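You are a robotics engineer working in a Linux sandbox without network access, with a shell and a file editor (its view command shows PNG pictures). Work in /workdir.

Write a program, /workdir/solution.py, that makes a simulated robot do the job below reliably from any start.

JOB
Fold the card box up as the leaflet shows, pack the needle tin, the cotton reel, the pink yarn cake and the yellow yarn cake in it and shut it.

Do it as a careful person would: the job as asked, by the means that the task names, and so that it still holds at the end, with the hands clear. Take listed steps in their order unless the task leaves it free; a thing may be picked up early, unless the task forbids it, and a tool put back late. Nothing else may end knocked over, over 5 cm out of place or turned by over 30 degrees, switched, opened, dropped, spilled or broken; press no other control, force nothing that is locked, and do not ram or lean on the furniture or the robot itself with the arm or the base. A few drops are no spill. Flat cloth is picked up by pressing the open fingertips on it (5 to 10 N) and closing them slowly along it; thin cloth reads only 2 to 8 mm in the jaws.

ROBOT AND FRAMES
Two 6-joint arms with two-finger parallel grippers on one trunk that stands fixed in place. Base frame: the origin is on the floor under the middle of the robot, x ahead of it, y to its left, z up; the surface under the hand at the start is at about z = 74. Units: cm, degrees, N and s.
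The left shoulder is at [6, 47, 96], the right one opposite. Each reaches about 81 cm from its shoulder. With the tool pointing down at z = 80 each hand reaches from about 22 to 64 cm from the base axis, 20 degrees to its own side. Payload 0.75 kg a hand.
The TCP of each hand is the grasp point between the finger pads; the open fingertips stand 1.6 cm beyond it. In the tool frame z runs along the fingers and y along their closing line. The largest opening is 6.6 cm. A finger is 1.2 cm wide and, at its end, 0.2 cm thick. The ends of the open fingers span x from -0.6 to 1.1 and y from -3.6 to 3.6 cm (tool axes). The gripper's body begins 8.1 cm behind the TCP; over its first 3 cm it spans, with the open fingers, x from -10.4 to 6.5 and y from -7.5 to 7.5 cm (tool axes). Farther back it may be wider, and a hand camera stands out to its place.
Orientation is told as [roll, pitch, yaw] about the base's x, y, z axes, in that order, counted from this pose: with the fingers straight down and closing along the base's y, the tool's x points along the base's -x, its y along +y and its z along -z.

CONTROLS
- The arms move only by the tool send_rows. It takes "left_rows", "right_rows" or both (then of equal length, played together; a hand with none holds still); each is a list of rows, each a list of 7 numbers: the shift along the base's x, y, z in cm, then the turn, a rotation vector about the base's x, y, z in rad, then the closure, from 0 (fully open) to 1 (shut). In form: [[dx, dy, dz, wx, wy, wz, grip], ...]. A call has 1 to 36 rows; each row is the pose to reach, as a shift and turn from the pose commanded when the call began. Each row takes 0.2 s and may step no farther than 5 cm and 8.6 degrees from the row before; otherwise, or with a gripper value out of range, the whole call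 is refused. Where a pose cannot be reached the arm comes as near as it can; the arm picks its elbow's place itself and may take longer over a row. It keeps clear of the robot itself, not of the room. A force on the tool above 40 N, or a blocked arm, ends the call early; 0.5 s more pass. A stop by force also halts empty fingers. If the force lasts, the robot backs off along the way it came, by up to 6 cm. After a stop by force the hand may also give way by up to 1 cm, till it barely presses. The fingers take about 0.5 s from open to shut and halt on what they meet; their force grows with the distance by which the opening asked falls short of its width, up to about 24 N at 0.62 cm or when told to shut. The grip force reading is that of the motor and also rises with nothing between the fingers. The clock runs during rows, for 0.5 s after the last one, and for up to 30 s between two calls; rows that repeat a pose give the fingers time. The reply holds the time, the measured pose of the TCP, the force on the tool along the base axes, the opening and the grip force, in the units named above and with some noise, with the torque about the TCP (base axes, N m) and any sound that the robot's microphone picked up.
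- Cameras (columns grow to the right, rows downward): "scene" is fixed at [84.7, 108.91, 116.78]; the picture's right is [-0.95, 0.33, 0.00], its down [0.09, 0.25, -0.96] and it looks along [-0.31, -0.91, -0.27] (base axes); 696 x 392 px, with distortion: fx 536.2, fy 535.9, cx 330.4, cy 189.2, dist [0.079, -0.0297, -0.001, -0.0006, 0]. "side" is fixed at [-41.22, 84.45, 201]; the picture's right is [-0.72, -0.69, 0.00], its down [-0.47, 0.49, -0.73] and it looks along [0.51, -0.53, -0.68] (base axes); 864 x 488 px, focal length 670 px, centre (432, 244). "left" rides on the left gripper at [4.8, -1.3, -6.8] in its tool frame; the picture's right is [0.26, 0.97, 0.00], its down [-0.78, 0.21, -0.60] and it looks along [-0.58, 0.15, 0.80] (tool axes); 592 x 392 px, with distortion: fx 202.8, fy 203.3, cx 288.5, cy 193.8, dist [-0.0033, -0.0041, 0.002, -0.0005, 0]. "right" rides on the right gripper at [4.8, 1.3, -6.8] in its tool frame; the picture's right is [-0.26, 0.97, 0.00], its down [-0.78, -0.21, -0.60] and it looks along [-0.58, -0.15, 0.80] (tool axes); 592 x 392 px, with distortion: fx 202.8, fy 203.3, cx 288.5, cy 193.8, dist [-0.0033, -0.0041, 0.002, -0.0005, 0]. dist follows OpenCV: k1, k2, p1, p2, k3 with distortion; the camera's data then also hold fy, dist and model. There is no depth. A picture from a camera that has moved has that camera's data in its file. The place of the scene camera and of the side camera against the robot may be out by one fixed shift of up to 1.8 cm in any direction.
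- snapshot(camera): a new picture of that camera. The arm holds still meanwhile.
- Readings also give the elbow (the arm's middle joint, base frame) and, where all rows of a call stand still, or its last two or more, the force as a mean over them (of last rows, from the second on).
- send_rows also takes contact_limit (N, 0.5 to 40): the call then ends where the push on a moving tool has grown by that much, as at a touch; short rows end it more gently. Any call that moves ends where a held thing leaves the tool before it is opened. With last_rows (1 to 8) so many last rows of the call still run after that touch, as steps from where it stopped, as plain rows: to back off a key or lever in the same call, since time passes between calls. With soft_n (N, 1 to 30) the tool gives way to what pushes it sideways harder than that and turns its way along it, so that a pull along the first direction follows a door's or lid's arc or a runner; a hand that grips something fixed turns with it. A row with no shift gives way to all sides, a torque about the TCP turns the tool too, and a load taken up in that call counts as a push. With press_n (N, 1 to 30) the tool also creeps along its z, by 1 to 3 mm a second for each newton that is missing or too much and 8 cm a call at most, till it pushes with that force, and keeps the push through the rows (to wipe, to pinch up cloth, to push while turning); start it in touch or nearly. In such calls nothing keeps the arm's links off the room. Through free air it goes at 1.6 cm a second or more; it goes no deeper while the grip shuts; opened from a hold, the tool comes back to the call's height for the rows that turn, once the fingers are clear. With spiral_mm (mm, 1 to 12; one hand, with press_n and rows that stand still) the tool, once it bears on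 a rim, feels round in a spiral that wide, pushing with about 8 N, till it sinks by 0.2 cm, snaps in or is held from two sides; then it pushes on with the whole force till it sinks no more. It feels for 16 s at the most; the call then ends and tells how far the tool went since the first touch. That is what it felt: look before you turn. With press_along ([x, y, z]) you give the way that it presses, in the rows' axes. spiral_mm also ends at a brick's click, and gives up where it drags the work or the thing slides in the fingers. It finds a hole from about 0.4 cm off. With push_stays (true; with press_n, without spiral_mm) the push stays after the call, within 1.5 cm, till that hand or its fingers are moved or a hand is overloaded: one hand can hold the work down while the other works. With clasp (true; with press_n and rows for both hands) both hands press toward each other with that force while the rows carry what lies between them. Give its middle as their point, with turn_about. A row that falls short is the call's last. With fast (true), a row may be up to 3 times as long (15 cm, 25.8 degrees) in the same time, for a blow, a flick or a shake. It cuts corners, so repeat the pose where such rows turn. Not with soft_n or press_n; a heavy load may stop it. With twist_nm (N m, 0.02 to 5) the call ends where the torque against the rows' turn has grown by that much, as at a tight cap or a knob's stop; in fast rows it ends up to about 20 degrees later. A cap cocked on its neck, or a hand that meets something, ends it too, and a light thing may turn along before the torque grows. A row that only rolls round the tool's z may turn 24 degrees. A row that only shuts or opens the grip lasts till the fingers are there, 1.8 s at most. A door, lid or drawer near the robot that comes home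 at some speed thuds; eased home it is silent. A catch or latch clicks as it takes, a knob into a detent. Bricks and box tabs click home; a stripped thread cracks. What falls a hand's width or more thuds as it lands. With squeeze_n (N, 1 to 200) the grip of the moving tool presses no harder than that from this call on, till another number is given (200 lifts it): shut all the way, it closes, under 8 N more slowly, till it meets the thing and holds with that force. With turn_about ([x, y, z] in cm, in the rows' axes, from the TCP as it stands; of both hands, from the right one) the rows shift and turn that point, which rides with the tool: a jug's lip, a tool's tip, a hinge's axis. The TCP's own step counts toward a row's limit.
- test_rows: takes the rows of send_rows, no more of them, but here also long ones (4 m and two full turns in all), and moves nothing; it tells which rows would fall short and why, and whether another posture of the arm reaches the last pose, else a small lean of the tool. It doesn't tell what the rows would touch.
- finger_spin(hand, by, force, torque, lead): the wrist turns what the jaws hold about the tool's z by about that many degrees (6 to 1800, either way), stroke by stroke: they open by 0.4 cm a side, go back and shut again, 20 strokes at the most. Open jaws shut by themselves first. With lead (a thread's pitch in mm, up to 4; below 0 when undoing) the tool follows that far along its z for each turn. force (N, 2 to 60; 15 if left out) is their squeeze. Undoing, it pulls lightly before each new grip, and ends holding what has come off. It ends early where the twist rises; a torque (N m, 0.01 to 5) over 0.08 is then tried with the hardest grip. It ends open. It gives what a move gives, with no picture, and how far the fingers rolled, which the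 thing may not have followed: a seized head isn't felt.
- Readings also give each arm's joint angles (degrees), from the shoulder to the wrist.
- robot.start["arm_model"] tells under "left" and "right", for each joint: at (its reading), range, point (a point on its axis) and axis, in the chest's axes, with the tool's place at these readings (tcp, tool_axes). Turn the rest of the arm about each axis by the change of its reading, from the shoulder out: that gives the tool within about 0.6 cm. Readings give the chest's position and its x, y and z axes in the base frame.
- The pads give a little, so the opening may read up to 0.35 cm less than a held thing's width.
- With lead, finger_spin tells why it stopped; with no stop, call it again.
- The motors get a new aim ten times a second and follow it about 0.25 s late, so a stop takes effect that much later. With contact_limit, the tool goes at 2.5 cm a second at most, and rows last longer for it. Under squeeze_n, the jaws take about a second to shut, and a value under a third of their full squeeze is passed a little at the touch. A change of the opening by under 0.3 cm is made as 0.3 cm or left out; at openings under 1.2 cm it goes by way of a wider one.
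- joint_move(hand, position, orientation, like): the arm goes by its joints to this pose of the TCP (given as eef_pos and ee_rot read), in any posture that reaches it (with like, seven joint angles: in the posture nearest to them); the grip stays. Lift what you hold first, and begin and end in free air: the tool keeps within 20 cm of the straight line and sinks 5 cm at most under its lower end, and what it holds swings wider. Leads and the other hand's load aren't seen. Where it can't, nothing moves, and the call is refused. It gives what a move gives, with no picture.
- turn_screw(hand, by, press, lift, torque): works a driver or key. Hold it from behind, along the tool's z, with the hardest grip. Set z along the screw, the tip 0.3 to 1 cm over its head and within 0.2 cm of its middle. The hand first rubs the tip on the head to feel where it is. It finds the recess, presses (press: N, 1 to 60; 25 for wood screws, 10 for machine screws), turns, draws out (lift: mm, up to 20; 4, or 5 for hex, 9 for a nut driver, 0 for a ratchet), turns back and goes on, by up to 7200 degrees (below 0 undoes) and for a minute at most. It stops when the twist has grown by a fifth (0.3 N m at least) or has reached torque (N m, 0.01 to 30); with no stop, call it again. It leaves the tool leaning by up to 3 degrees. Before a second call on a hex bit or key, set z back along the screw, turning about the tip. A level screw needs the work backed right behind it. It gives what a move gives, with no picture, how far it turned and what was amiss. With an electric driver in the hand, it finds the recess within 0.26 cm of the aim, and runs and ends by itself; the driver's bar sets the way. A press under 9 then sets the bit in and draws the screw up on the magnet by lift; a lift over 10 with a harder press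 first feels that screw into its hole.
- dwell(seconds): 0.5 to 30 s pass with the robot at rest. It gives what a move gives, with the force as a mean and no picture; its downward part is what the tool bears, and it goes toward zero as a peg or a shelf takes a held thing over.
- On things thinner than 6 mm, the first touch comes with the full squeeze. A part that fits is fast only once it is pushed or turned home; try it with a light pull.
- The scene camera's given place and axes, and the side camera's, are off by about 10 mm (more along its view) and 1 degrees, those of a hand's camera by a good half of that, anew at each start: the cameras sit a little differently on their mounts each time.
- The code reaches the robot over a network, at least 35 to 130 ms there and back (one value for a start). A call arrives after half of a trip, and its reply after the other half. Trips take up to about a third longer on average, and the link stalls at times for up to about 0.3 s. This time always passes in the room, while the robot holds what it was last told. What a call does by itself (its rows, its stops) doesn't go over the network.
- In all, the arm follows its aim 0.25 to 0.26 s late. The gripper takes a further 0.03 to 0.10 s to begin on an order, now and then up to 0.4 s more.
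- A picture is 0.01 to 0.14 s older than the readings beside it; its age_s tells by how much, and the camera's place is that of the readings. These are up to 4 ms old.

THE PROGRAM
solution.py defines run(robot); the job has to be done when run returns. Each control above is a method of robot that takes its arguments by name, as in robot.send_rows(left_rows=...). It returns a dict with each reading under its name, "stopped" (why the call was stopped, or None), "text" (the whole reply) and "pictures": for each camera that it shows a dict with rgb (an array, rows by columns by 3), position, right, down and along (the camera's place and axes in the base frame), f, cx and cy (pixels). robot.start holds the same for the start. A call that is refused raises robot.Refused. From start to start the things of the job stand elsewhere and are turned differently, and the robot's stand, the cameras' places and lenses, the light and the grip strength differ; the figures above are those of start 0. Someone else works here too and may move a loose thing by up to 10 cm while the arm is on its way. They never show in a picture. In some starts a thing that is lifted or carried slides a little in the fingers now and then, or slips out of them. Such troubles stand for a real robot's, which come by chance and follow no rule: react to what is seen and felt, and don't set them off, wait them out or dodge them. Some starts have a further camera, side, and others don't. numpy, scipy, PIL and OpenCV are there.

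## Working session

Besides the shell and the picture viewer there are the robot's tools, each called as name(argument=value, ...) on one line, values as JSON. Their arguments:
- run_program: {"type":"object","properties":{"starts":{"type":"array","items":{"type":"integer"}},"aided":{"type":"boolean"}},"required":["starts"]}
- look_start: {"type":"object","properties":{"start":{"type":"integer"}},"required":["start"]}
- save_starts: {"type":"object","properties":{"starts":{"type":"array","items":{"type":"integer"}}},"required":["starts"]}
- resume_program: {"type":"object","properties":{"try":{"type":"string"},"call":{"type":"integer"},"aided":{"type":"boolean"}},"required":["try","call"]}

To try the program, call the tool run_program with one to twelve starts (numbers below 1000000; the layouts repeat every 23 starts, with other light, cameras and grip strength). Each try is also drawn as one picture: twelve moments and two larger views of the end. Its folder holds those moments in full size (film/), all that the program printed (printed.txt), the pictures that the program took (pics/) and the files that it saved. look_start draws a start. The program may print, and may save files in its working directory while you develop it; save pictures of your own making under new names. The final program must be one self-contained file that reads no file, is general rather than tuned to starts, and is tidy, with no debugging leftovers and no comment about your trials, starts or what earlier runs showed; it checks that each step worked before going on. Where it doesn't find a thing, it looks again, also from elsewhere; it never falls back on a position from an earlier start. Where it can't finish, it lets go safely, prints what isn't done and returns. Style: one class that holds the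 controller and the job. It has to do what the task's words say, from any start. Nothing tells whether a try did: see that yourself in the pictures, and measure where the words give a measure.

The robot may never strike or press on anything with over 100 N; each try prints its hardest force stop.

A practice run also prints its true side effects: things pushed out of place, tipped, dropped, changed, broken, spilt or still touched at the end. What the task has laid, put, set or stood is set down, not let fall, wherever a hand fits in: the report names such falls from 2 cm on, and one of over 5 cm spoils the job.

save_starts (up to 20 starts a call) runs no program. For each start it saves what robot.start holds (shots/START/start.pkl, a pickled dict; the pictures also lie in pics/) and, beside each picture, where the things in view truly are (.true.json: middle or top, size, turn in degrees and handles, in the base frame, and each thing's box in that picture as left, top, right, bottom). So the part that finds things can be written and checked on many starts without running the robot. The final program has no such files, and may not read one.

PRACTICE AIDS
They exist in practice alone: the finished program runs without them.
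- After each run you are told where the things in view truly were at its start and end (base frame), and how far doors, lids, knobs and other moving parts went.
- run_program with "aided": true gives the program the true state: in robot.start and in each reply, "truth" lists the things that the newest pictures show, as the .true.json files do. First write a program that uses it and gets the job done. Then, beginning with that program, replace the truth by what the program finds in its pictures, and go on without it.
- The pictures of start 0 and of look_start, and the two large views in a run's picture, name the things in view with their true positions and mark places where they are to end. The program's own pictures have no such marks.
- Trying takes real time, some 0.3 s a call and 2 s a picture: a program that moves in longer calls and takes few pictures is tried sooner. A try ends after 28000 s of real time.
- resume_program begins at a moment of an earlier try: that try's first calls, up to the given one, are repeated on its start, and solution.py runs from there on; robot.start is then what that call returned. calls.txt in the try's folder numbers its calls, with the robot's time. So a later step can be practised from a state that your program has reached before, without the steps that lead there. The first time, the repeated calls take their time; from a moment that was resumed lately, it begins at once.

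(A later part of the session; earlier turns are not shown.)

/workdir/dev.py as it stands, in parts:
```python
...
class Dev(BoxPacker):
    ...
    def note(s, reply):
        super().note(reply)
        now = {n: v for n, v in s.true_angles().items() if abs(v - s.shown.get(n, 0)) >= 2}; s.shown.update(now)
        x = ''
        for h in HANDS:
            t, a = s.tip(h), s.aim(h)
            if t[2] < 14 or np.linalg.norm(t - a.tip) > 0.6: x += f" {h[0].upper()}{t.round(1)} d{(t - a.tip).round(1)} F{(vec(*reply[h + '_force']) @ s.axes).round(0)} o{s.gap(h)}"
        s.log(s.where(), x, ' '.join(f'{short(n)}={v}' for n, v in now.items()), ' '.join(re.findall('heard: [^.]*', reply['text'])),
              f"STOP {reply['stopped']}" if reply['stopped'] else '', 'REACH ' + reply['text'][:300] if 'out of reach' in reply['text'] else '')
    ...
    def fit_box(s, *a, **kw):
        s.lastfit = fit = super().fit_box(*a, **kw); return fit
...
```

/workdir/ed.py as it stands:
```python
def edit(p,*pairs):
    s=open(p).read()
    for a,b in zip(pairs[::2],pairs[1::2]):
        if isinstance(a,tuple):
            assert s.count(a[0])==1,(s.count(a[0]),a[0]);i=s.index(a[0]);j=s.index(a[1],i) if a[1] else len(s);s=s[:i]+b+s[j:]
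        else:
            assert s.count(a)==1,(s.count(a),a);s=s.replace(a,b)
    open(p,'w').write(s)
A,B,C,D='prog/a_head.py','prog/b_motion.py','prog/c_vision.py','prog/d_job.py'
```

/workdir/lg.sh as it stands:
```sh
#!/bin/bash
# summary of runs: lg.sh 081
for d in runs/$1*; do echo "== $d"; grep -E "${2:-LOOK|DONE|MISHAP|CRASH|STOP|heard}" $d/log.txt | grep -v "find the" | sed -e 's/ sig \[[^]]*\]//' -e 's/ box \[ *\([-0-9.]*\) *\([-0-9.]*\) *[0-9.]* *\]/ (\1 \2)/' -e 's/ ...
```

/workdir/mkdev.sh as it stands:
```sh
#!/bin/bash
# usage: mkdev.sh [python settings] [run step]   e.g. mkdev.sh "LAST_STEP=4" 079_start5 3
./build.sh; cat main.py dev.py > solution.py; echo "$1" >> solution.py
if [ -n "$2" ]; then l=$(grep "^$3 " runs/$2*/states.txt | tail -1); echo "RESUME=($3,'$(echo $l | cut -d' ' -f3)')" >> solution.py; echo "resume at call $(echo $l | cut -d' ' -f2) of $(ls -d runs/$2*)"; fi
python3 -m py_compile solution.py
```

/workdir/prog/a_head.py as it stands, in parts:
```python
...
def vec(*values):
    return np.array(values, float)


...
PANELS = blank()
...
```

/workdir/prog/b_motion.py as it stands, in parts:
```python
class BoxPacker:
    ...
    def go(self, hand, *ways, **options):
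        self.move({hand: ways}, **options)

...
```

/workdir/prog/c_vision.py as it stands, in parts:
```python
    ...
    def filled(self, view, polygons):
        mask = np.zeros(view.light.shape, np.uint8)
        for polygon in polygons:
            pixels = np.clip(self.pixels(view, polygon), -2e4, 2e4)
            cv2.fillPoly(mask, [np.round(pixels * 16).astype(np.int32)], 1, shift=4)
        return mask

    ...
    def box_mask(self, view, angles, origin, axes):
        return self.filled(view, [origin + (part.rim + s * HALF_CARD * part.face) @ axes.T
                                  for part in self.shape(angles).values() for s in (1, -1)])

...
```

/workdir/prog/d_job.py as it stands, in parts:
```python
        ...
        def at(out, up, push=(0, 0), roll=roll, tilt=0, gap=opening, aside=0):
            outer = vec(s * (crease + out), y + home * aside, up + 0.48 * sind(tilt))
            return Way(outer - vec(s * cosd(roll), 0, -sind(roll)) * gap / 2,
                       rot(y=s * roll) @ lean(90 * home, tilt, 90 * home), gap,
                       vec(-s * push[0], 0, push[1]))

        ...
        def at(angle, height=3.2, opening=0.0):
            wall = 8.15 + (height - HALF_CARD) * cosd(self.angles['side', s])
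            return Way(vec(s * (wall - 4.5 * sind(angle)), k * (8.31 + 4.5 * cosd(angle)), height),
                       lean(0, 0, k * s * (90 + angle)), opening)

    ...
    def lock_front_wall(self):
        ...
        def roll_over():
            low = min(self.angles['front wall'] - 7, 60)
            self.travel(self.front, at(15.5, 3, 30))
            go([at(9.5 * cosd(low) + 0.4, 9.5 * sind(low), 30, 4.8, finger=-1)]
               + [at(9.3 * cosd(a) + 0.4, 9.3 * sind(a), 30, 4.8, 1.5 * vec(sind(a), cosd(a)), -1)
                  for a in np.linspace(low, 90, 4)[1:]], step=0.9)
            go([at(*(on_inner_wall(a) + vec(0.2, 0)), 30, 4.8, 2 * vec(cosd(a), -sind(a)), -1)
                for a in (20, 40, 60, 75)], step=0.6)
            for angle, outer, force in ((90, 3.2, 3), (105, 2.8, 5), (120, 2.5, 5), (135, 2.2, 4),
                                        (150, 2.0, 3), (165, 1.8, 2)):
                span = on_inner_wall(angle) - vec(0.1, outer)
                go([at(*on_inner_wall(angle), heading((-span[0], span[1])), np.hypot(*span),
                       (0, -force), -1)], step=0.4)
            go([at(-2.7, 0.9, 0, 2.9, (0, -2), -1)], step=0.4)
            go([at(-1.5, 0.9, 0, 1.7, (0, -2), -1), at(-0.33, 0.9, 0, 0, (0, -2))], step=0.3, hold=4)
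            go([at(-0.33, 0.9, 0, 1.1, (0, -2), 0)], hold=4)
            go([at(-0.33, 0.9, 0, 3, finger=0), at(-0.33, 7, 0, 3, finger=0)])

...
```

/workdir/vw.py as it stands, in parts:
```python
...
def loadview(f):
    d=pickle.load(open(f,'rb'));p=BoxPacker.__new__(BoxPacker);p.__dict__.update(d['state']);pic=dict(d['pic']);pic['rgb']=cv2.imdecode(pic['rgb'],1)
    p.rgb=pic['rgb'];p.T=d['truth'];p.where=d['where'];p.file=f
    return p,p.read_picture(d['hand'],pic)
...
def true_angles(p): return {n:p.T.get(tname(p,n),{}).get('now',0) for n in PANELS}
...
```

```bash
cd /workdir && ./lg.sh 081_start6 "LOOK|MISHAP|CRASH|STOP|heard|STEP" 130 | sed -e 's/LOOK ok=True//' | cut -c1-125; sed -n '/STEP 7/,$p' runs/081_start5/log.txt | cut -c1-230 | head -50
```

```text
== runs/081_start6
[38 57s] STEP 2 clear the work area
[51 87s] STEP 3 fold up the far side
[53 89s]  share 0.98 n=129 (44.03 -10.07) err [0.03 0.03] yaw 170.9 err -0.1 side+1 1±1.2/-0.0
[65 110s]  share 0.96 n=175 (38.79 1.38) err [-0.01 -0.02] yaw 178.4 err 0.4 side+1 1±1.5/0.2
[77 128s]  share 0.98 n=173 (38.2 2.1) err [-0.1  0. ] yaw 179.3 err 0.3 side+1 -0±1.4/0.2
[101 183s]  share 0.97 n=173 (38.02 1.56) err [ 0.02 -0.04] yaw -179.3 err -0.3 side+1 88±0.5/88.0
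[101 183s] STEP 4 fold up the near side
[103 185s]  share 0.95 n=171 (37.97 1.57) err [-0.03 -0.03] yaw -179.3 err -0.3 side-1 0±2.2/0.2
[123 235s]  share 0.96 n=189 (38.08 0.89) err [-0.02 -0.01] yaw 178.1 err 0.1 side-1 85±0.5/85.1
[123 235s] STEP 5 fold in the ears
[125 236s]  share 0.93 n=214 (38.12 0.84) err [ 0.02 -0.06] yaw 178.3 err 0.3 front ear-1 -8±0.7/-7.7
[135 269s]  share 0.88 n=168 (38.12 0.88) err [-0.08 -0.02] yaw 178.2 err 0.2 front ear-1 88±9.5/90.4
[137 270s]  share 0.94 n=164 (38.16 0.92) err [-0.04  0.02] yaw 178.2 err 0.2 front ear+1 -15±0.7/-15.5
[145 294s]  share 0.93 n=163 (38.2 0.9) err [-0. -0.] yaw 178.0 err 0.0 front ear+1 89±9.6/90.4
[149 299s]  share 0.99 n=148 (38.04 0.44) err [0.04 0.04] yaw 177.9 err -0.1 back ear-1 -8±0.7/-7.7
[161 318s]  share 1.00 n=152 (37.96 2.13) err [0.06 0.03] yaw 179.3 err 0.3 back ear-1 -7±0.7/-7.7
[171 351s]  share 0.99 n=146 (38.03 2.) err [ 0.03 -0.  ] yaw 179.2 err 0.2 back ear-1 89±9.7/90.5
[173 353s]  share 0.99 n=137 (38.06 2.03) err [0.06 0.03] yaw 179.3 err 0.3 back ear+1 -15±0.8/-15.4
[181 376s]  share 0.99 n=129 (38.11 2.05) err [0.01 0.05] yaw 179.6 err -0.4 back ear+1 89±9.9/90.4
[181 376s] STEP 6 raise the front wall
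[185 382s]  share 0.98 n=241 (37.67 2.55) err [-0.13 -0.05] yaw -179.9 err 0.1 front wall 2±1.1/-0.1
[197 411s]  share 0.96 n=175 (37.81 2.56) err [ 0.01 -0.04] yaw -179.8 err 0.2 front wall 43±0.3/41.8
[197 411s] STEP 7 lock the front wall
[199 412s]  share 0.98 n=174 (37.83 2.57) err [ 0.03 -0.03] yaw -179.8 err 0.2 front wall 43±0.3/41.8
[206 429s] roll_over:1102<act:1116  L[ 0.1 -7.2  2.9] d[ 0.1 -0.1  0.2] F[3. 3. 2.] o3.29 R[-0.1  6.9  0.7] d[ 0.1 -0.2  0.2]
[208 431s] roll_over:1102<act:1116  L[ 0.  -7.6  2.2] d[ 0.  -0.2 -0.1] F[ 2.  2. -0.] o2.59 R[-0.1  6.8  0.7] d[ 0.1 -0.2  0
[215 441s] act:1120<until:747  L[ 0.  -8.1  5.8] d[ 0.  -0.1 -0.1] F[-1. -3.  6.] o0.0 R[-0.1  6.8  0.6] d[ 0.1 -0.2  0.1] F[
[220 450s]  share 0.88 n=161 (37.77 2.7) err [-0.13  0.1 ] yaw -179.6 err 0.4 front wall 89±0.9/89.5
[223 455s] STEP 8 fold the back wall
[226 458s]  share 0.87 n=172 (37.25 1.59) err [-0.05  0.09] yaw 179.9 err -0.1 back wall 0±0.2/0.0
[229 462s]  share 0.91 n=209 (37.09 1.57) err [-0.21  0.07] yaw -179.6 err 0.4 
[239 482s]  share 0.91 n=210 (37.79 11.99) err [-0.11 -0.01] yaw 179.9 err -0.1 
[253 528s]  share 0.83 n=184 (38. 12.1) err [0.1 0. ] yaw 179.9 err -0.1 back wall 31±0.1/30.6
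[253 528s] STEP 9 fold the far wing
[255 530s]  share 0.79 n=181 (38.01 12.16) err [0.11 0.06] yaw 179.8 err -0.2 back wall 31±0.1/30.6
[260 540s]  share 0.97 n=95 (38.15 12.03) err [0.25 0.83] yaw 179.7 err -0.3 wing+1 1±1.7/0.4
[275 577s]  share 0.95 n=90 (38.1 12.02) err [0.1  0.92] yaw 179.6 err -0.4 wing+1 94±0.6/94.4
[277 582s] STEP 10 fold the near wing
[281 588s]  share 0.84 n=189 (38.06 12.04) err [0.06 0.04] yaw 179.6 err -0.4 back wall 24±0.1/24.5
[286 598s]  share 0.93 n=75 (38.25 11.86) err [0.25 0.66] yaw 179.3 err -0.7 wing-1 3±2.8/0.5
[301 635s]  share 0.92 n=94 (37.73 11.67) err [0.13 0.67] yaw -178.8 err 0.2 wing-1 94±0.6/94.5
[303 640s] STEP 11 fold the flap
[307 646s]  share 0.82 n=169 (37.69 11.89) err [0.09 0.09] yaw -178.9 err 0.1 back wall 23±0.1/23.8
[312 657s]  share 0.96 n=85 (37.76 11.71) err [0.16 0.71] yaw -178.9 err 0.1 flap -0±3.0/1.2
[324 688s]  share 0.95 n=60 (37.74 11.79) err [0.14 0.79] yaw -178.8 err 0.2 flap 73±1.6/73.4
[326 693s] STEP 12 pack the needle tin
[330 699s]  share 0.89 n=203 (37.47 11.82) err [-0.13  0.02] yaw -178.5 err 0.5 
[340 720s]  share 0.88 n=189 (37.64 0.15) err [-0.16  0.05] yaw -179.7 err 0.3 
[354 749s] STEP 13 pack the cotton reel
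[356 752s]  share 0.89 n=196 (37.65 0.18) err [-0.15  0.08] yaw -179.8 err 0.2 
[370 782s] STEP 14 pack the pink yarn cake
[372 784s]  share 0.88 n=184 (37.69 0.15) err [-0.11  0.05] yaw -179.8 err 0.2 
[385 807s] STEP 15 pack the yellow yarn cake
[387 809s]  share 0.88 n=195 (37.64 0.15) err [-0.16  0.05] yaw -179.8 err 0.2 
[400 834s] STEP 16 shut the lid
[402 836s]  share 0.89 n=198 (37.67 0.15) err [-0.13  0.05] yaw -179.7 err 0.3 back wall 25±2.1/24.1 lid -3±2.9/-1.3
[417 879s]  share 0.88 n=178 (37.54 0.14) err [-0.16  0.04] yaw -179.5 err 0.5 back wall 88±0.5/90.1 lid 94±1.2/90.1
[206 416s] STEP 7 lock the front wall
[207 418s] travel:361<look:588  L[-0.2  6.9  0.7] d[-0.  -0.1  0.2] F[-4.  4. 25.] o0.0    
[208 418s] LOOK ok=True share 0.91 n=146 sig [0.02 0.03 0.08] box [38.06 -3.19 73.7 ] err [ 0.26 -0.09] yaw -0.2 err -0.2 front wall 43±0.4/41.8
[209 422s] travel:361<roll_over:1093  L[-0.2  7.   0.7] d[-0.  -0.1  0.2] F[-4.  4. 26.] o0.0 R[  0.  -21.4   4.9] d[ 0.  -0.   0.2] F[1. 1. 4.] o6.59    
[210 425s] roll_over:1094<act:1116  L[-0.2  7.   0.7] d[ 0.  -0.1  0.2] F[-4.  4. 26.] o0.0 R[ -0.2 -10.9   8.3] d[-0.2  0.2  0.2] F[-7. -6.  1.] o4.77 front wall=88.6 wall top=3.5   
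[211 428s] roll_over:1097<act:1116  L[-0.2  7.   0.7] d[ 0.  -0.1  0.2] F[-4.  4. 25.] o0.0 R[-0.1 -7.   5.7] d[-0.1  0.1  0.1] F[-7. -6.  6.] o4.8 wall top=60.4 inner wall=12.8 front ear-1=93.4   
[212 429s] roll_over:1102<act:1116  L[-0.2  7.   0.7] d[ 0.  -0.1  0.2] F[-4.  3. 26.] o0.0 R[-0.1 -6.7  4.6] d[-0.1 -0.   0.1] F[1. 1. 6.] o4.82 wall top=76.4   
[213 430s] roll_over:1102<act:1116  L[-0.3  6.9  0.7] d[-0.1 -0.1  0.2] F[-4.  3. 26.] o0.0 R[-0.1 -6.9  3.8] d[-0.1 -0.1  0. ] F[-5. -5.  6.] o4.54 wall top=94.1 side-1=89.8   
[214 431s] roll_over:1102<act:1116  L[-0.3  6.9  0.7] d[-0.1 -0.1  0.2] F[-3.  3. 25.] o0.0 R[ 0.  -6.9  3.4] d[ 0.  -0.   0.2] F[-6. -7.  7.] o4.03 wall top=97.5 inner wall=20.8   
[215 433s] roll_over:1102<act:1116  L[-0.2  6.9  0.7] d[-0.  -0.2  0.2] F[-4.  4.  2.] o0.0 R[ 0.1 -7.3  3. ] d[ 0.1 -0.1  0.3] F[-2. -1.  2.] o3.54 inner wall=34.2 front ear-1=91.2  STOP stopped in row 2 (right hand): the held th
[216 434s] roll_over:1102<act:1116  L[-0.1  6.9  0.7] d[ 0.1 -0.2  0.2] F[-4.  1. 29.] o0.0 R[ 0.1 -7.3  2.7] d[ 0.1 -0.1  0. ] F[-5. -6.  7.] o3.3 inner wall=39.1   
[217 436s] roll_over:1102<act:1116  L[-0.2  6.8  0.7] d[ 0.  -0.2  0.2] F[-3.  0. 28.] o0.0 R[ 0.1 -7.6  2.3] d[ 0.1 -0.2 -0. ] F[-5. -6.  7.] o2.51 inner wall=55.7   
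[218 437s] roll_over:1102<act:1116  L[-0.2  6.8  0.7] d[ 0.  -0.2  0.2] F[-6.  2. 27.] o0.0 R[ 0.1 -7.8  2.2] d[0.1 0.1 0.2] F[4. 6. 4.] o2.04 inner wall=63.8   
[219 439s] roll_over:1104<act:1116  L[-0.2  6.9  0.7] d[ 0.  -0.2  0.2] F[-6.  3. 27.] o0.0 R[ 0.  -7.5  0.9] d[ 0.  -0.1  0. ] F[-7. -8.  5.] o2.81 inner wall=61.5   
[220 441s] roll_over:1105<act:1116  L[-0.2  6.9  0.7] d[ 0.  -0.2  0.2] F[-4.  3. 27.] o0.0 R[-0.  -8.3  1. ] d[-0.  -0.   0.1] F[6. 8. 1.] o0.83 wall top=71.8 inner wall=108.4   
[221 443s] roll_over:1106<act:1116  L[-0.1  6.8  0.7] d[ 0.1 -0.2  0.2] F[-5.  3. 28.] o0.0 R[-0.  -8.4  1. ] d[-0.  -0.   0.1] F[-4. -4. -0.] o1.15 wall top=69.6   
[222 444s] roll_over:1107<act:1116  L[-0.1  6.8  0.7] d[ 0.1 -0.2  0.2] F[-5.  3. 28.] o0.0 R[ 0.1 -8.5  6.7] d[ 0.1 -0.2 -0.3] F[-1.  0. -6.] o3.05    
[223 446s] act:1120<until:747  L[-0.1  6.8  0.7] d[ 0.1 -0.2  0.2] F[-4.  3. 27.] o0.0 R[ 0.  -8.2  5.9] d[ 0.  -0.1  0. ] F[ 0. -0.  7.] o0.0    
[224 448s] act:1121<until:747  L[-0.1  6.8  0.7] d[ 0.1 -0.2  0.2] F[-3.  1. 27.] o0.0 R[ 0.  -8.3  5.9] d[ 0.  -0.2  0.2] F[-4. -6. 22.] o0.0    
[225 449s] act:1122<until:747  L[-0.1  6.8  0.7] d[ 0.1 -0.2  0.2] F[-4.  2. 28.] o0.0 R[-0.  -8.2  8.7] d[-0.  -0.1 -0.3] F[-0.  0. -5.] o0.0    
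[226 450s] travel:359<look:588  L[-0.1  6.8  0.7] d[ 0.1 -0.2  0.2] F[-3.  1. 28.] o0.0 R[ 0.1 -8.1  9.1] d[ 0.1 -0.   0.1] F[ 2. -0. -6.] o0.0    
[227 454s] travel:361<look:588  L[-0.1  6.8  0.7] d[ 0.1 -0.2  0.2] F[-4.  2. 28.] o0.0    
[228 454s] LOOK ok=False share 0.52 n=107 sig [0.03 0.05 0.13] box [38.06 -3.19 73.7 ] err [ 0.26 -0.09] yaw -0.2 err -0.2 front wall 20±10.0/89.8
[228 454s] LOOK ok=False share 0.52 n=107 sig [0.03 0.05 0.13] box [38.  -3.  73.7] err [0.2 0.1] yaw -0.2 err -0.2 front wall 20±10.0/89.8
[229 456s] travel:361<look:588  L[-0.1  6.8  0.7] d[ 0.1 -0.2  0.2] F[-3.  2. 28.] o0.0    
[230 456s] LOOK ok=True share 0.74 n=112 sig [0.03 0.05 0.12] box [37.94 -3.38 73.7 ] err [ 0.14 -0.28] yaw -0.6 err -0.6 front wall 74±0.7/89.8
[231 460s] travel:361<roll_over:1093  L[-0.1  7.   0.7] d[ 0.1 -0.2  0.2] F[-4.  1. 27.] o0.0 R[ -0.1 -21.3   4.7] d[-0.1 -0.   0.1] F[ 1. -0.  3.] o6.59    
[232 463s] roll_over:1094<act:1116  L[-0.1  7.   0.7] d[ 0.1 -0.2  0.2] F[-3.  1. 27.] o0.0 R[ -0.4 -10.6   8.3] d[-0.4  0.6  0.2] F[-6. -6.  2.] o4.8    
[233 465s] roll_over:1097<act:1116  L[-0.1  7.   0.7] d[ 0.1 -0.2  0.2] F[-4.  1. 28.] o0.0 R[-0.2 -7.   5.5] d[-0.2  0.1 -0.1] F[-6. -5.  4.] o4.8    
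[234 467s] roll_over:1102<act:1116  L[-0.   7.   0.7] d[ 0.1 -0.2  0.2] F[-3.  1. 27.] o0.0 R[-0.2 -6.9  4.4] d[-0.2 -0.2 -0.1] F[1. 1. 3.] o4.8    
[235 468s] roll_over:1102<act:1116  L[-0.   7.   0.7] d[ 0.1 -0.2  0.2] F[-3.  1. 28.] o0.0 R[-0.2 -7.2  3.4] d[-0.2 -0.5 -0.4] F[-6. -6.  3.] o4.49    
[236 470s] roll_over:1102<act:1116  L[-0.   7.   0.7] d[ 0.1 -0.2  0.2] F[-3.  0. 27.] o0.0 R[-0.3 -7.3  2.9] d[-0.3 -0.4 -0.3] F[-7. -8.  3.] o3.91    
[237 470s] roll_over:1102<act:1116  L[-0.   7.   0.7] d[ 0.1 -0.2  0.2] F[-4.  1. 27.] o0.0 R[-0.2 -7.5  2.5] d[-0.2 -0.4 -0.2] F[-7. -7.  3.] o3.37    
[238 471s] roll_over:1102<act:1116  L[-0.   7.   0.7] d[ 0.1 -0.2  0.2] F[-3.  2. 27.] o0.0 R[-0.1 -7.7  2.2] d[-0.1 -0.3 -0.1] F[-6. -7.  3.] o2.67    
[239 472s] roll_over:1102<act:1116  L[-0.   7.   0.7] d[ 0.1 -0.2  0.2] F[-3.  0. 27.] o0.0 R[ 0. -8.  2.] d[ 0.  -0.1 -0. ] F[ 4.  5. -1.] o1.85    
[240 474s] roll_over:1104<act:1116  L[-0.   7.   0.7] d[ 0.1 -0.2  0.2] F[-2.  1. 26.] o0.0 R[-0.1 -7.4  0.8] d[-0.1 -0.  -0.1] F[-7. -8.  2.] o2.88    
[241 476s] roll_over:1105<act:1116  L[-0.   7.   0.7] d[ 0.1 -0.2  0.2] F[-2.  1. 27.] o0.0 R[ 0.  -8.2  0.7] d[ 0.   0.1 -0.2] F[ 9. 13. -2.] o0.81    
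[242 478s] roll_over:1106<act:1116  L[-0.   7.   0.7] d[ 0.1 -0.2  0.2] F[-2.  1. 27.] o0.0 R[ 0.  -8.2  0.8] d[ 0.   0.2 -0.1] F[-4. -4. -1.] o1.13    
[243 480s] roll_over:1107<act:1116  L[-0.1  7.   0.6] d[ 0.1 -0.2  0.1] F[-2.  1. 27.] o0.0 R[ 0.1 -8.3  6.9] d[ 0.1  0.  -0.1] F[ 1.  1. -5.] o3.02    
[244 481s] act:1120<until:747  L[-0.1  7.   0.6] d[ 0.1 -0.2  0.1] F[-2.  0. 27.] o0.0 R[-0.1 -8.   6. ] d[-0.1  0.   0.1] F[ 0. -1.  3.] o0.0    
[245 483s] act:1121<until:747  L[-0.1  7.   0.6] d[ 0.1 -0.2  0.1] F[-3.  0. 25.] o0.0 R[-0.1 -8.1  5.9] d[-0.1  0.   0.2] F[ 1.  2. 20.] o0.0    
[246 484s] act:1122<until:747  L[-0.1  7.   0.6] d[ 0.1 -0.2  0.1] F[-3.  1. 27.] o0.0 R[ 0.  -8.   9.1] d[0.  0.1 0.1] F[ 0.  0. -7.] o0.0    
[247 488s] travel:361<look:588  L[-0.1  7.   0.6] d[ 0.1 -0.2  0.1] F[-3.  1. 27.] o0.0    
[248 488s] LOOK ok=True share 0.71 n=107 sig [0.05 0.03 0.16] box [38.19 -3.58 73.7 ] err [ 0.29 -0.48] yaw -0.0 err -0.0 front wall 94±1.1/89.8
[249 492s] travel:361<act:1118  L[-0.2  7.2  0.6] d[ 0.1 -0.2  0.1] F[-2.  1. 26.] o0.0 R[-0.  -8.1  7. ] d[-0. -0. -0.] F[1. 1. 3.] o0.0    
[250 493s] act:1120<until:747  L[-0.2  7.2  0.6] d[ 0.1 -0.2  0.1] F[-2.  1. 27.] o0.0 R[ 0.  -8.1  5.9] d[ 0.  -0.1 -0. ] F[0. 2. 3.] o0.0    
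[251 495s] act:1121<until:747  L[-0.2  7.2  0.6] d[ 0.1 -0.2  0.1] F[-3. -1. 26.] o0.0 R[ 0.1 -8.2  5.8] d[ 0.1 -0.1  0.1] F[ 1.  3. 17.] o0.0    
[252 497s] act:1122<until:747  L[-0.2  7.2  0.6] d[ 0.1 -0.2  0.1] F[-3.  1. 28.] o0.0 R[ 0.1 -8.1  9.1] d[ 0.1 -0.   0.1] F[ 0.  1. -5.] o0.0    
[253 500s] travel:361<look:588  L[-0.2  7.2  0.6] d[ 0.1 -0.2  0.1] F[-3.  1. 26.] o0.0    
[254 500s] LOOK ok=True share 0.72 n=108 sig [0.05 0.03 0.16] box [38.24 -3.65 73.7 ] err [ 0.34 -0.55] yaw -0.2 err -0.2 front wall 94±1.1/89.8
```

View /workdir/runs/081_start0/film.png

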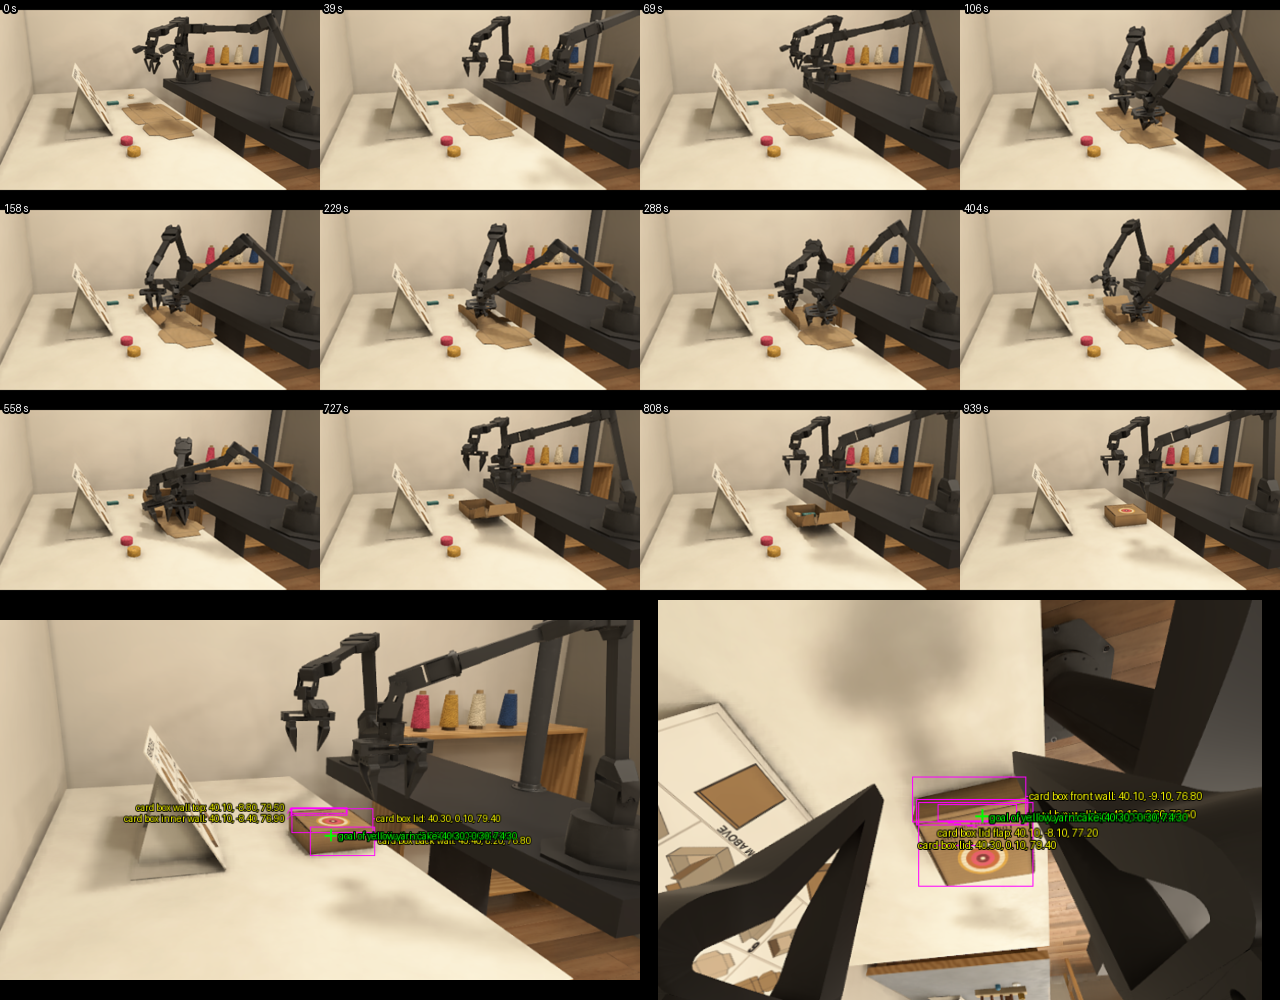

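```bash
cd /workdir && for r in 6 0; do sed -n '/STEP 7/,/DONE 7/p' runs/081_start$r/log.txt | sed -e 's/ [LR]\[[- 0-9.]* [67]\.[0-9 ] *0\.[0-9]\] d\[[^]]*\] F\[[^]]*\] o0.0//' | cut -c1-200; done; python3 vw.py r 2 runs/081_start5/view228.pkl runs/081_start5/view230.pkl  runs/081_start5/view208.pkl runs/081_start6/view220.pkl
```

```text
[197 411s] STEP 7 lock the front wall
[198 412s] travel:361<look:588     
[199 412s] LOOK ok=True share 0.98 n=174 sig [0.02 0.03 0.08] box [37.83  2.57 73.83] err [ 0.03 -0.03] yaw -179.8 err 0.2 front wall 43±0.3/41.8
[200 416s] travel:361<roll_over:1093  L[  0.  -21.4   4.7] d[ 0.  -0.1  0. ] F[ 2. -0.  3.] o6.6    
[201 420s] roll_over:1094<act:1116  L[ -0.2 -10.9   8.1] d[-0.2  0.2 -0. ] F[-6. -8.  2.] o4.8 front wall=88.9 wall top=3.4   
[202 423s] roll_over:1097<act:1116  L[-0.1 -7.1  5.7] d[-0.1  0.   0.1] F[-7. -8.  6.] o4.82 wall top=60.4 inner wall=12.8 front ear-1=94.0   
[203 424s] roll_over:1102<act:1116  L[ 0.  -6.7  4.7] d[ 0.  -0.1  0.2] F[0. 0. 8.] o4.85 wall top=75.3   
[204 426s] roll_over:1102<act:1116  L[ 0.  -7.   3.7] d[ 0.  -0.3 -0. ] F[-6. -7.  5.] o4.58 wall top=94.6 side-1=89.8   
[205 427s] roll_over:1102<act:1116  L[ 0.1 -7.1  3.3] d[ 0.1 -0.2  0.1] F[-6. -7.  6.] o3.89 wall top=97.4 inner wall=24.7 front ear-1=90.8   
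[206 429s] roll_over:1102<act:1116  L[ 0.1 -7.2  2.9] d[ 0.1 -0.1  0.2] F[3. 3. 2.] o3.29 inner wall=38.7  STOP stopped in row 2 (left hand): the held thing left the tool; the commanded pose is now th
[207 430s] roll_over:1102<act:1116  L[ 0.1 -7.3  2.7] d[ 0.1 -0.2  0.1] F[-1. -3.  9.] o3.29    
[208 431s] roll_over:1102<act:1116  L[ 0.  -7.6  2.2] d[ 0.  -0.2 -0.1] F[ 2.  2. -0.] o2.59 inner wall=56.3  STOP stopped in row 2 (left hand): the held thing left the tool; the commanded pose is now
[209 432s] roll_over:1102<act:1116  L[ 0.  -7.6  2.2] d[ 0.  -0.1 -0.1] F[-5. -6.  4.] o2.59    
[210 433s] roll_over:1102<act:1116  L[ 0.1 -7.8  2.1] d[0.1 0.  0.1] F[5. 6. 5.] o2.06 inner wall=64.1   
[211 435s] roll_over:1104<act:1116  L[-0.1 -7.5  0.9] d[-0.1 -0.1 -0. ] F[-7. -9.  6.] o2.76    
[212 437s] roll_over:1105<act:1116  L[-0.  -8.4  1. ] d[-0.  -0.1  0.1] F[ 3.  5. -0.] o0.84 wall top=70.8 inner wall=109.4   
[213 439s] roll_over:1106<act:1116  L[-0.1 -8.4  1. ] d[-0.1 -0.   0.1] F[-0. -0. -1.] o1.15 wall top=77.8 inner wall=101.3   
[214 440s] roll_over:1107<act:1116  L[-0.1 -8.5  6.7] d[-0.1 -0.2 -0.3] F[-1. -1. -6.] o3.05    
[215 441s] act:1120<until:747  L[ 0.  -8.1  5.8] d[ 0.  -0.1 -0.1] F[-1. -3.  6.] o0.0 wall top=80.5 inner wall=98.6 heard: click, click  
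[216 444s] act:1121<until:747  L[ 0.  -8.   5.7] d[0.  0.1 0. ] F[ 4.  4. 18.] o0.0 wall top=89.5 inner wall=89.7   
[217 445s] act:1122<until:747  L[-0.1 -8.2  8.9] d[-0.1 -0.1 -0.1] F[ 3.  4. -4.] o0.0    
[218 446s] travel:359<look:588  L[ 0.  -8.   9.2] d[0.  0.  0.2] F[-2. -3. -6.] o0.0    
[219 450s] travel:361<look:588     
[220 450s] LOOK ok=True share 0.88 n=161 sig [0.04 0.02 0.12] box [37.77  2.7  73.83] err [-0.13  0.1 ] yaw -179.6 err 0.4 front wall 89±0.9/89.5
[221 452s] travel:358<stand_by:369  R[-0.2  7.2  8.8] d[-0.1  0.1 -0.2] F[-0.  1. -6.] o0.0    
[222 452s] travel:359<stand_by:369  R[-0.2  7.   9.2] d[-0.  -0.1  0.2] F[-1.  0. -6.] o0.0    
[223 455s] travel:361<stand_by:369     
[223 455s] DONE 7 lock the front wall box [37.77  2.7  73.83] err [0.47 1.2 ] yaw -179.6 err 0.4 front wall=89.5 wall top=90.0 inner wall=89.3 side+1=89.8 front ear+1=89.6 back ear+1=90.2 side-1=89.2 
[184 398s] STEP 7 lock the front wall
[185 400s] travel:361<look:588     
[186 400s] LOOK ok=True share 0.93 n=106 sig [0.02 0.05 0.11] box [38.9  -2.07 73.73] err [-0.1  -0.27] yaw 0.6 err -0.4 front wall 43±0.5/41.7
[187 404s] travel:361<roll_over:1093  R[ -0.2 -21.3   4.8] d[-0.2 -0.   0.2] F[1. 1. 3.] o6.59    
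[188 408s] roll_over:1094<act:1116  R[ -0.1 -10.9   8.3] d[-0.1  0.2  0.2] F[-7. -6.  2.] o4.8 front wall=88.4 wall top=3.7   
[189 410s] roll_over:1097<act:1116  R[-0.1 -7.1  5.7] d[-0.1 -0.   0.2] F[-6. -7.  7.] o4.82 front wall=90.6 wall top=58.0 inner wall=12.8 front ear+1=93.2 front ear-1=93.7   
[190 412s] roll_over:1102<act:1116  R[-0.  -6.8  4.6] d[-0.  -0.1  0.1] F[-1. -1.  6.] o4.83 wall top=75.7   
[191 413s] roll_over:1102<act:1116  R[-0.  -6.9  3.8] d[-0.  -0.2  0. ] F[-7. -5.  6.] o4.58 wall top=91.3 side+1=89.5 side-1=89.5   
[192 414s] roll_over:1102<act:1116  R[ 0.  -7.   3.3] d[ 0.  -0.1  0.1] F[-6. -7.  7.] o4.06 wall top=97.7 inner wall=20.3   
[193 416s] roll_over:1102<act:1116  R[ 0.  -7.1  3. ] d[ 0.  -0.   0.3] F[-7. -7.  7.] o3.46 inner wall=32.2 front ear-1=91.6   
[194 417s] roll_over:1102<act:1116  R[-0.  -7.5  2.6] d[-0.  -0.1  0.3] F[ 0. -0.  2.] o2.57 inner wall=50.3 front ear+1=91.1  STOP stopped in row 2 (right hand): the held thing left the tool; the com
[195 418s] roll_over:1102<act:1116  R[ 0.1 -7.5  2.6] d[ 0.1 -0.   0.3] F[-5. -7. 10.] o2.58    
[196 420s] roll_over:1102<act:1116  R[ 0.1 -7.8  2.4] d[0.1 0.1 0.4] F[3. 4. 7.] o2.02 inner wall=61.7 front ear-1=89.6   
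[197 421s] roll_over:1104<act:1116  R[ 0.1 -7.4  0.9] d[ 0.1 -0.  -0. ] F[-7. -8.  5.] o2.9    
[198 424s] roll_over:1105<act:1116  R[ 0.1 -8.4  1. ] d[ 0.1 -0.   0.1] F[ 4.  5. -1.] o0.84 wall top=70.9 inner wall=109.3   
[199 426s] roll_over:1106<act:1116  R[ 0.  -8.4  1. ] d[ 0.  -0.   0.1] F[ 6.  7. -2.] o1.14 wall top=77.7 inner wall=101.3   
[200 427s] roll_over:1107<act:1116  R[ 0.1 -8.6  6.7] d[ 0.1 -0.2 -0.3] F[-0. -1. -5.] o3.04    
[201 428s] act:1120<until:747  R[-0.  -8.2  5.7] d[-0.  -0.1 -0.2] F[2. 1. 6.] o0.0 wall top=80.6 inner wall=98.5 heard: click, click  
[202 431s] act:1121<until:747  R[-0.  -8.2  5.6] d[-0.  -0.1 -0.1] F[-1.  1. 19.] o0.0 wall top=86.0 inner wall=93.2   
[203 432s] act:1122<until:747  R[-0.2 -7.9  8.8] d[-0.2  0.1 -0.2] F[-0.  0. -5.] o0.0    
[204 433s] travel:359<look:588  R[-0.2 -7.8  9. ] d[-0.2  0.2  0. ] F[ 0.  1. -6.] o0.0    
[205 437s] travel:361<look:588     
[206 437s] LOOK ok=True share 0.76 n=83 sig [0.03 0.05 0.18] box [38.83 -2.23 73.73] err [-0.27 -0.43] yaw 0.1 err -0.9 front wall 92±1.4/89.5
[207 439s] travel:358<stand_by:369  L[0.  7.3 8.6] d[-0.   0.1 -0.4] F[ 0.  1. -6.] o0.0    
[208 440s] travel:359<stand_by:369  L[0.1 7.1 9.2] d[ 0.1 -0.1  0.2] F[ 3. -4. -5.] o0.0    
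[209 442s] travel:361<stand_by:369     
[209 442s] DONE 7 lock the front wall box [38.83 -2.23 73.73] err [ 0.53 -1.63] yaw 0.1 err -0.9 front wall=89.5 wall top=86.6 inner wall=92.6 side+1=89.0 front ear+1=89.6 back ear+1=90.5 side-1=89.0 
```

View /workdir/v/m.png

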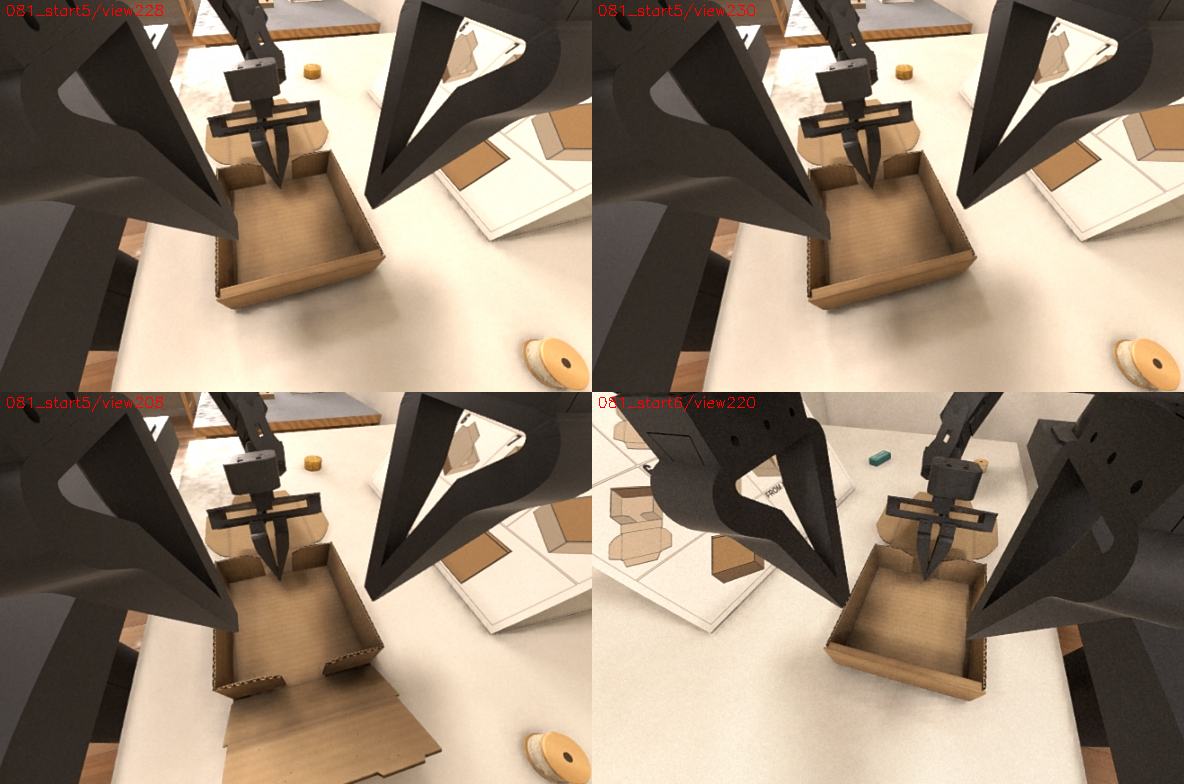

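```bash
cd /workdir && python3 - <<'E'
from ed import *
edit(D,"""            go([at(-0.33, 0.9, 0, 1.1, (0, -2), 0)], hold=4)
""","""            go([at(-0.33, 0.9, 0, 0, (0, -2))], hold=2, squeeze_n=5)
            go([at(-0.33, 0.4, 0, 0, (0, -14))], step=0.2, hold=3)
            go([at(-0.33, 0.5, 0, 1.1, (0, -2), 0)], hold=4, squeeze_n=200)
""")
E
sed -i 's/abs(v - s.shown.get(n, 0)) >= 2/abs(v - s.shown.get(n, 0)) >= 1/' dev.py
./mkdev.sh "LAST_STEP=7;MAX_MISHAPS=0" 081_start5 7
cat > colstat.py <<'E'
from vw import *
def stats(f):
    p,v=loadview(f);b=p.T['card box'];o=vec(*b['centre'][:2],74);A=true_angles(p)
    fit=p.fit_box(v,tuple(PANELS));
    m=p.box_mask(v,A,p.origin,p.axes)
    card=cv2.erode(m,np.ones((15,15)))>0;near=(cv2.dilate(m,np.ones((101,101)))>0)&(cv2.dilate(m,np.ones((21,21)))==0)
    dark=cv2.dilate((v.light<-1.35).astype(np.uint8),np.ones((9,9)))>0
    w=v.redness+v.yellowness;near&=~dark&(p.filled(v,[np.array([(p.table_edge+1,-50,74),(56,-50,74),(56,50,74),(p.table_edge+1,50,74)])[[0,1,2,3]]])>0);card&=~dark
    sh=near&(v.light<-0.3);q=[5,50,95]
    if card.sum()<100 or sh.sum()<50: return
    print(f[5:-4],v.hand[0],'clip %.2f'%(p.rgb.max(2)>250).mean(),'card w',np.percentile(w[card],q),'l',np.percentile(v.light[card],q),'shadow w',np.percentile(w[sh],q),'l',np.percentile(v.light[sh],q))
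for f in sys.argv[1:]: stats(f)
E
for r in 5 6 0; do python3 colstat.py $(ls runs/081_start$r/view*.pkl | awk 'NR>16 && NR%4==0'); done; python3 colstat.py runs/081_start5/view228.pkl
```

```text
resume at call 206 of runs/081_start5
081_start5/view075 r clip 0.16 card w [0.47 0.5  0.55] l [-0.73 -0.5  -0.43] shadow w [0.17 0.18 0.75] l [-0.85 -0.31 -0.3 ]
081_start5/view132 r clip 0.09 card w [0.38 0.43 0.49] l [-0.97 -0.67 -0.42] shadow w [0.05 0.14 1.1 ] l [-1.31 -0.74 -0.3 ]
081_start5/view154 r clip 0.03 card w [0.39 0.42 0.49] l [-0.94 -0.59 -0.46] shadow w [0.08 0.1  0.11] l [-0.38 -0.35 -0.31]
081_start5/view182 l clip 0.00 card w [0.32 0.36 0.41] l [-0.84 -0.4  -0.25] shadow w [-0.09 -0.    0.05] l [-1.15 -0.99 -0.37]
081_start5/view208 r clip 0.12 card w [0.4  0.44 0.48] l [-1.04 -0.66 -0.37] shadow w [0.1  0.11 1.04] l [-0.92 -0.35 -0.3 ]
081_start5/view254 r clip 0.19 card w [0.44 0.48 0.64] l [-1.09 -0.7  -0.45] shadow w [0.13 0.18 0.23] l [-0.66 -0.51 -0.32]
081_start6/view077 l clip 0.28 card w [0.26 0.34 0.38] l [-0.55 -0.32 -0.26] shadow w [0.   0.03 0.18] l [-1.21 -1.11 -0.4 ]
081_start6/view125 l clip 0.22 card w [0.34 0.38 0.42] l [-0.87 -0.49 -0.34] shadow w [-0.    0.04  0.22] l [-1.13 -1.02 -0.34]
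081_start6/view149 r clip 0.00 card w [0.41 0.46 0.52] l [-1.03 -0.75 -0.48] shadow w [0.05 0.15 0.63] l [-1.3  -0.72 -0.33]
081_start6/view181 r clip 0.15 card w [0.41 0.45 0.5 ] l [-0.92 -0.65 -0.47] shadow w [0.09 0.1  0.28] l [-1.05 -0.32 -0.3 ]
081_start6/view220 l clip 0.09 card w [0.35 0.39 0.47] l [-1.12 -0.64 -0.39] shadow w [-0.03  0.04  0.08] l [-1.29 -1.1  -0.31]
081_start6/view253 r clip 0.00 card w [0.38 0.43 0.49] l [-0.91 -0.59 -0.35] shadow w [0.05 0.48 0.59] l [-0.95 -0.81 -0.33]
081_start6/view281 r clip 0.00 card w [0.37 0.41 0.46] l [-0.92 -0.59 -0.34] shadow w [0.05 0.47 0.66] l [-0.93 -0.79 -0.32]
081_start6/view312 r clip 0.00 card w [0.02 0.42 0.48] l [-1.1  -0.63 -0.08] shadow w [0.07 0.29 0.52] l [-1.24 -0.58 -0.32]
081_start6/view417 l clip 0.27 card w [0.13 0.45 0.65] l [-0.87 -0.47 -0.05] shadow w [0.   0.02 0.07] l [-1.14 -1.06 -0.33]
081_start0/view088 r clip 0.00 card w [0.39 0.43 0.49] l [-0.93 -0.53 -0.41] shadow w [0.09 0.1  0.12] l [-0.43 -0.36 -0.31]
081_start0/view124 r clip 0.04 card w [0.39 0.45 0.5 ] l [-0.99 -0.74 -0.4 ] shadow w [0.08 0.09 0.09] l [-0.38 -0.35 -0.31]
081_start0/view148 l clip 0.04 card w [0.34 0.38 0.44] l [-0.84 -0.49 -0.28] shadow w [0.05 0.06 0.21] l [-0.88 -0.31 -0.3 ]
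081_start0/view172 r clip 0.00 card w [0.39 0.44 0.5 ] l [-1.   -0.64 -0.4 ] shadow w [0.08 0.09 0.14] l [-0.56 -0.36 -0.31]
081_start0/view212 l clip 0.16 card w [0.34 0.38 0.52] l [-0.84 -0.45 -0.27] shadow w [-0.    0.22  0.29] l [-0.55 -0.43 -0.31]
081_start0/view221 r clip 0.00 card w [0.36 0.39 0.44] l [-0.92 -0.47 -0.31] shadow w [0.06 0.08 0.18] l [-1.22 -0.38 -0.31]
081_start0/view237 r clip 0.00 card w [0.35 0.38 0.42] l [-0.89 -0.46 -0.31] shadow w [0.06 0.08 0.15] l [-1.25 -0.41 -0.31]
081_start0/view274 l clip 0.00 card w [0.04 0.36 0.43] l [-1.11 -0.44 -0.25] shadow w [0.29 0.4  0.62] l [-1.13 -0.52 -0.32]
081_start0/view310 l clip 0.08 card w [0.01 0.41 0.48] l [-1.11 -0.62 -0.03] shadow w [0.08 0.44 0.64] l [-1.22 -0.67 -0.36]
081_start0/view339 r clip 0.00 card w [0.4  0.43 0.56] l [-1.18 -0.66 -0.52] shadow w [0.07 0.18 0.21] l [-0.92 -0.67 -0.34]
081_start0/view374 r clip 0.00 card w [0.03 0.4  0.47] l [-1.09 -0.54 -0.41] shadow w [0.06 0.08 0.17] l [-1.22 -0.38 -0.3 ]
081_start0/view406 r clip 0.00 card w [-0.3   0.42  0.6 ] l [-1.13 -0.64 -0.45] shadow w [0.06 0.07 0.15] l [-0.49 -0.36 -0.3 ]
081_start0/view426 r clip 0.00 card w [-0.35  0.42  0.67] l [-1.17 -0.68 -0.49] shadow w [0.06 0.08 0.14] l [-0.57 -0.38 -0.31]
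081_start5/view228 r clip 0.26 card w [0.48 0.52 0.66] l [-1.08 -0.69 -0.43] shadow w [0.18 0.24 0.28] l [-0.82 -0.52 -0.32]
```

resume_program(try="081_start5", call=206, aided=true)

```text
start 5: the program ran to its end; ended at 533 s after 70 calls; force stops 0; side effects: none; picture: runs/082_start5/film.png
truly, at the start (base frame, cm): card box middle [39.2, -5.4, 74.1], turned 1.0 degrees; needle tin middle [43.2, -33.1, 74.9], turned -23.0 degrees; card box inside top [39.2, -5.3, 74.3], turned 1.0 degrees; cotton reel middle [59.0, -24.3, 75.1], turned -43.0 degrees; pink yarn cake middle [40.4, 35.3, 75.2], turned -104.0 degrees; yellow yarn cake middle [54.2, 32.4, 75.2], turned 89.0 degrees; card box front wall middle [39.4, -16.8, 74.1], turned to -0.0 degrees (shut 90.0, open 0.0); card box wall top middle [39.4, -19.8, 74.1], turned to -0.0 degrees (shut 90.0, open 0.0); card box inner wall middle [39.5, -22.7, 74.1], turned to -0.0 degrees (shut 90.0, open 0.0); card box left front ear middle [28.6, -16.9, 74.1], turned to -0.0 degrees (shut 90.0, open 0.0); card box right front ear middle [50.2, -16.5, 74.1], turned to -0.0 degrees (shut 90.0, open 0.0); card box left side middle [28.4, -5.6, 74.1], turned to -0.0 degrees (shut 90.0, open 0.0); card box right side middle [50.0, -5.3, 74.1], turned to -0.0 degrees (shut 90.0, open 0.0); card box left lid wing middle [29.1, 16.9, 74.1], turned to 0.0 degrees (shut 90.0, open 0.0); card box lid middle [38.9, 16.7, 74.1], turned to 0.0 degrees (shut 90.0, open 0.0); card box left back ear middle [28.2, 5.6, 74.1], turned to 0.0 degrees (shut 90.0, open 0.0)
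truly, at the end (base frame, cm): card box middle [37.2, -1.8, 74.1], turned 0.0 degrees; needle tin middle [43.9, -35.7, 74.9], turned -22.0 degrees; card box inside top [37.2, -1.6, 74.3], turned 0.0 degrees; cotton reel middle [59.0, -24.3, 75.1], turned -43.0 degrees; pink yarn cake middle [39.7, 42.3, 75.2], turned -103.0 degrees; yellow yarn cake middle [53.7, 42.4, 75.2], turned 89.0 degrees; card box wall top middle [37.1, -10.1, 79.5], turned to 84.5 degrees (shut 90.0, open 0.0); card box inner wall middle [37.1, -9.7, 76.9], turned to 94.7 degrees (shut 90.0, open 0.0); card box front wall middle [37.1, -10.5, 76.8], turned to 89.5 degrees (shut 90.0, open 0.0); card box right front ear middle [42.4, -10.1, 76.8], turned to 89.6 degrees (shut 90.0, open 0.0); card box left front ear middle [31.9, -10.1, 76.9], turned to 89.6 degrees (shut 90.0, open 0.0); card box right side middle [45.4, -1.8, 76.8], turned to 89.3 degrees (shut 90.0, open 0.0); card box left side middle [29.0, -1.7, 76.8], turned to 88.9 degrees (shut 90.0, open 0.0); card box lid flap middle [37.4, 30.7, 74.2], turned to 0.1 degrees (shut 90.0, open 0.0); card box lid middle [37.4, 20.4, 74.2], turned to -0.0 degrees (shut 90.0, open 0.0); card box right lid wing middle [47.1, 20.6, 74.2], turned to 0.2 degrees (shut 90.0, open 0.0)
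truly, parts that move: card box front wall turns from 90 (shut) to 0 (open) degrees: -0 at the start, -0.1 to 90.5 on the way, 89.5 at the end; card box wall top turns from 90 (shut) to 0 (open) degrees: -0 at the start, -0 to 97.5 on the way, 84.5 at the end; card box inner wall turns from 90 (shut) to 0 (open) degrees: -0 at the start, -0 to 109.7 on the way, 94.7 at the end; card box left front ear turns from 90 (shut) to 0 (open) degrees: -0 at the start, -22.7 to 155.9 on the way, 89.6 at the end; card box right front ear turns from 90 (shut) to 0 (open) degrees: -0 at the start, -37 to 156 on the way, 89.6 at the end; card box left side turns from 90 (shut) to 0 (open) degrees: -0 at the start, -0 to 144.4 on the way, 88.9 at the end; card box right side turns from 90 (shut) to 0 (open) degrees: -0 at the start, -0 to 149.1 on the way, 89.3 at the end; card box left lid wing turns from 90 (shut) to 0 (open) degrees: 0 at the start, 0 to 0.3 on the way, 0.2 at the end
enough
t=533 front wall=89.5 wall top=84.5 inner wall=94.7 side+1=89.3 front ear+1=89.6 back ear+1=89.8 side-1=88.9 front ear-1=89.6 back ear-1=90.3
```

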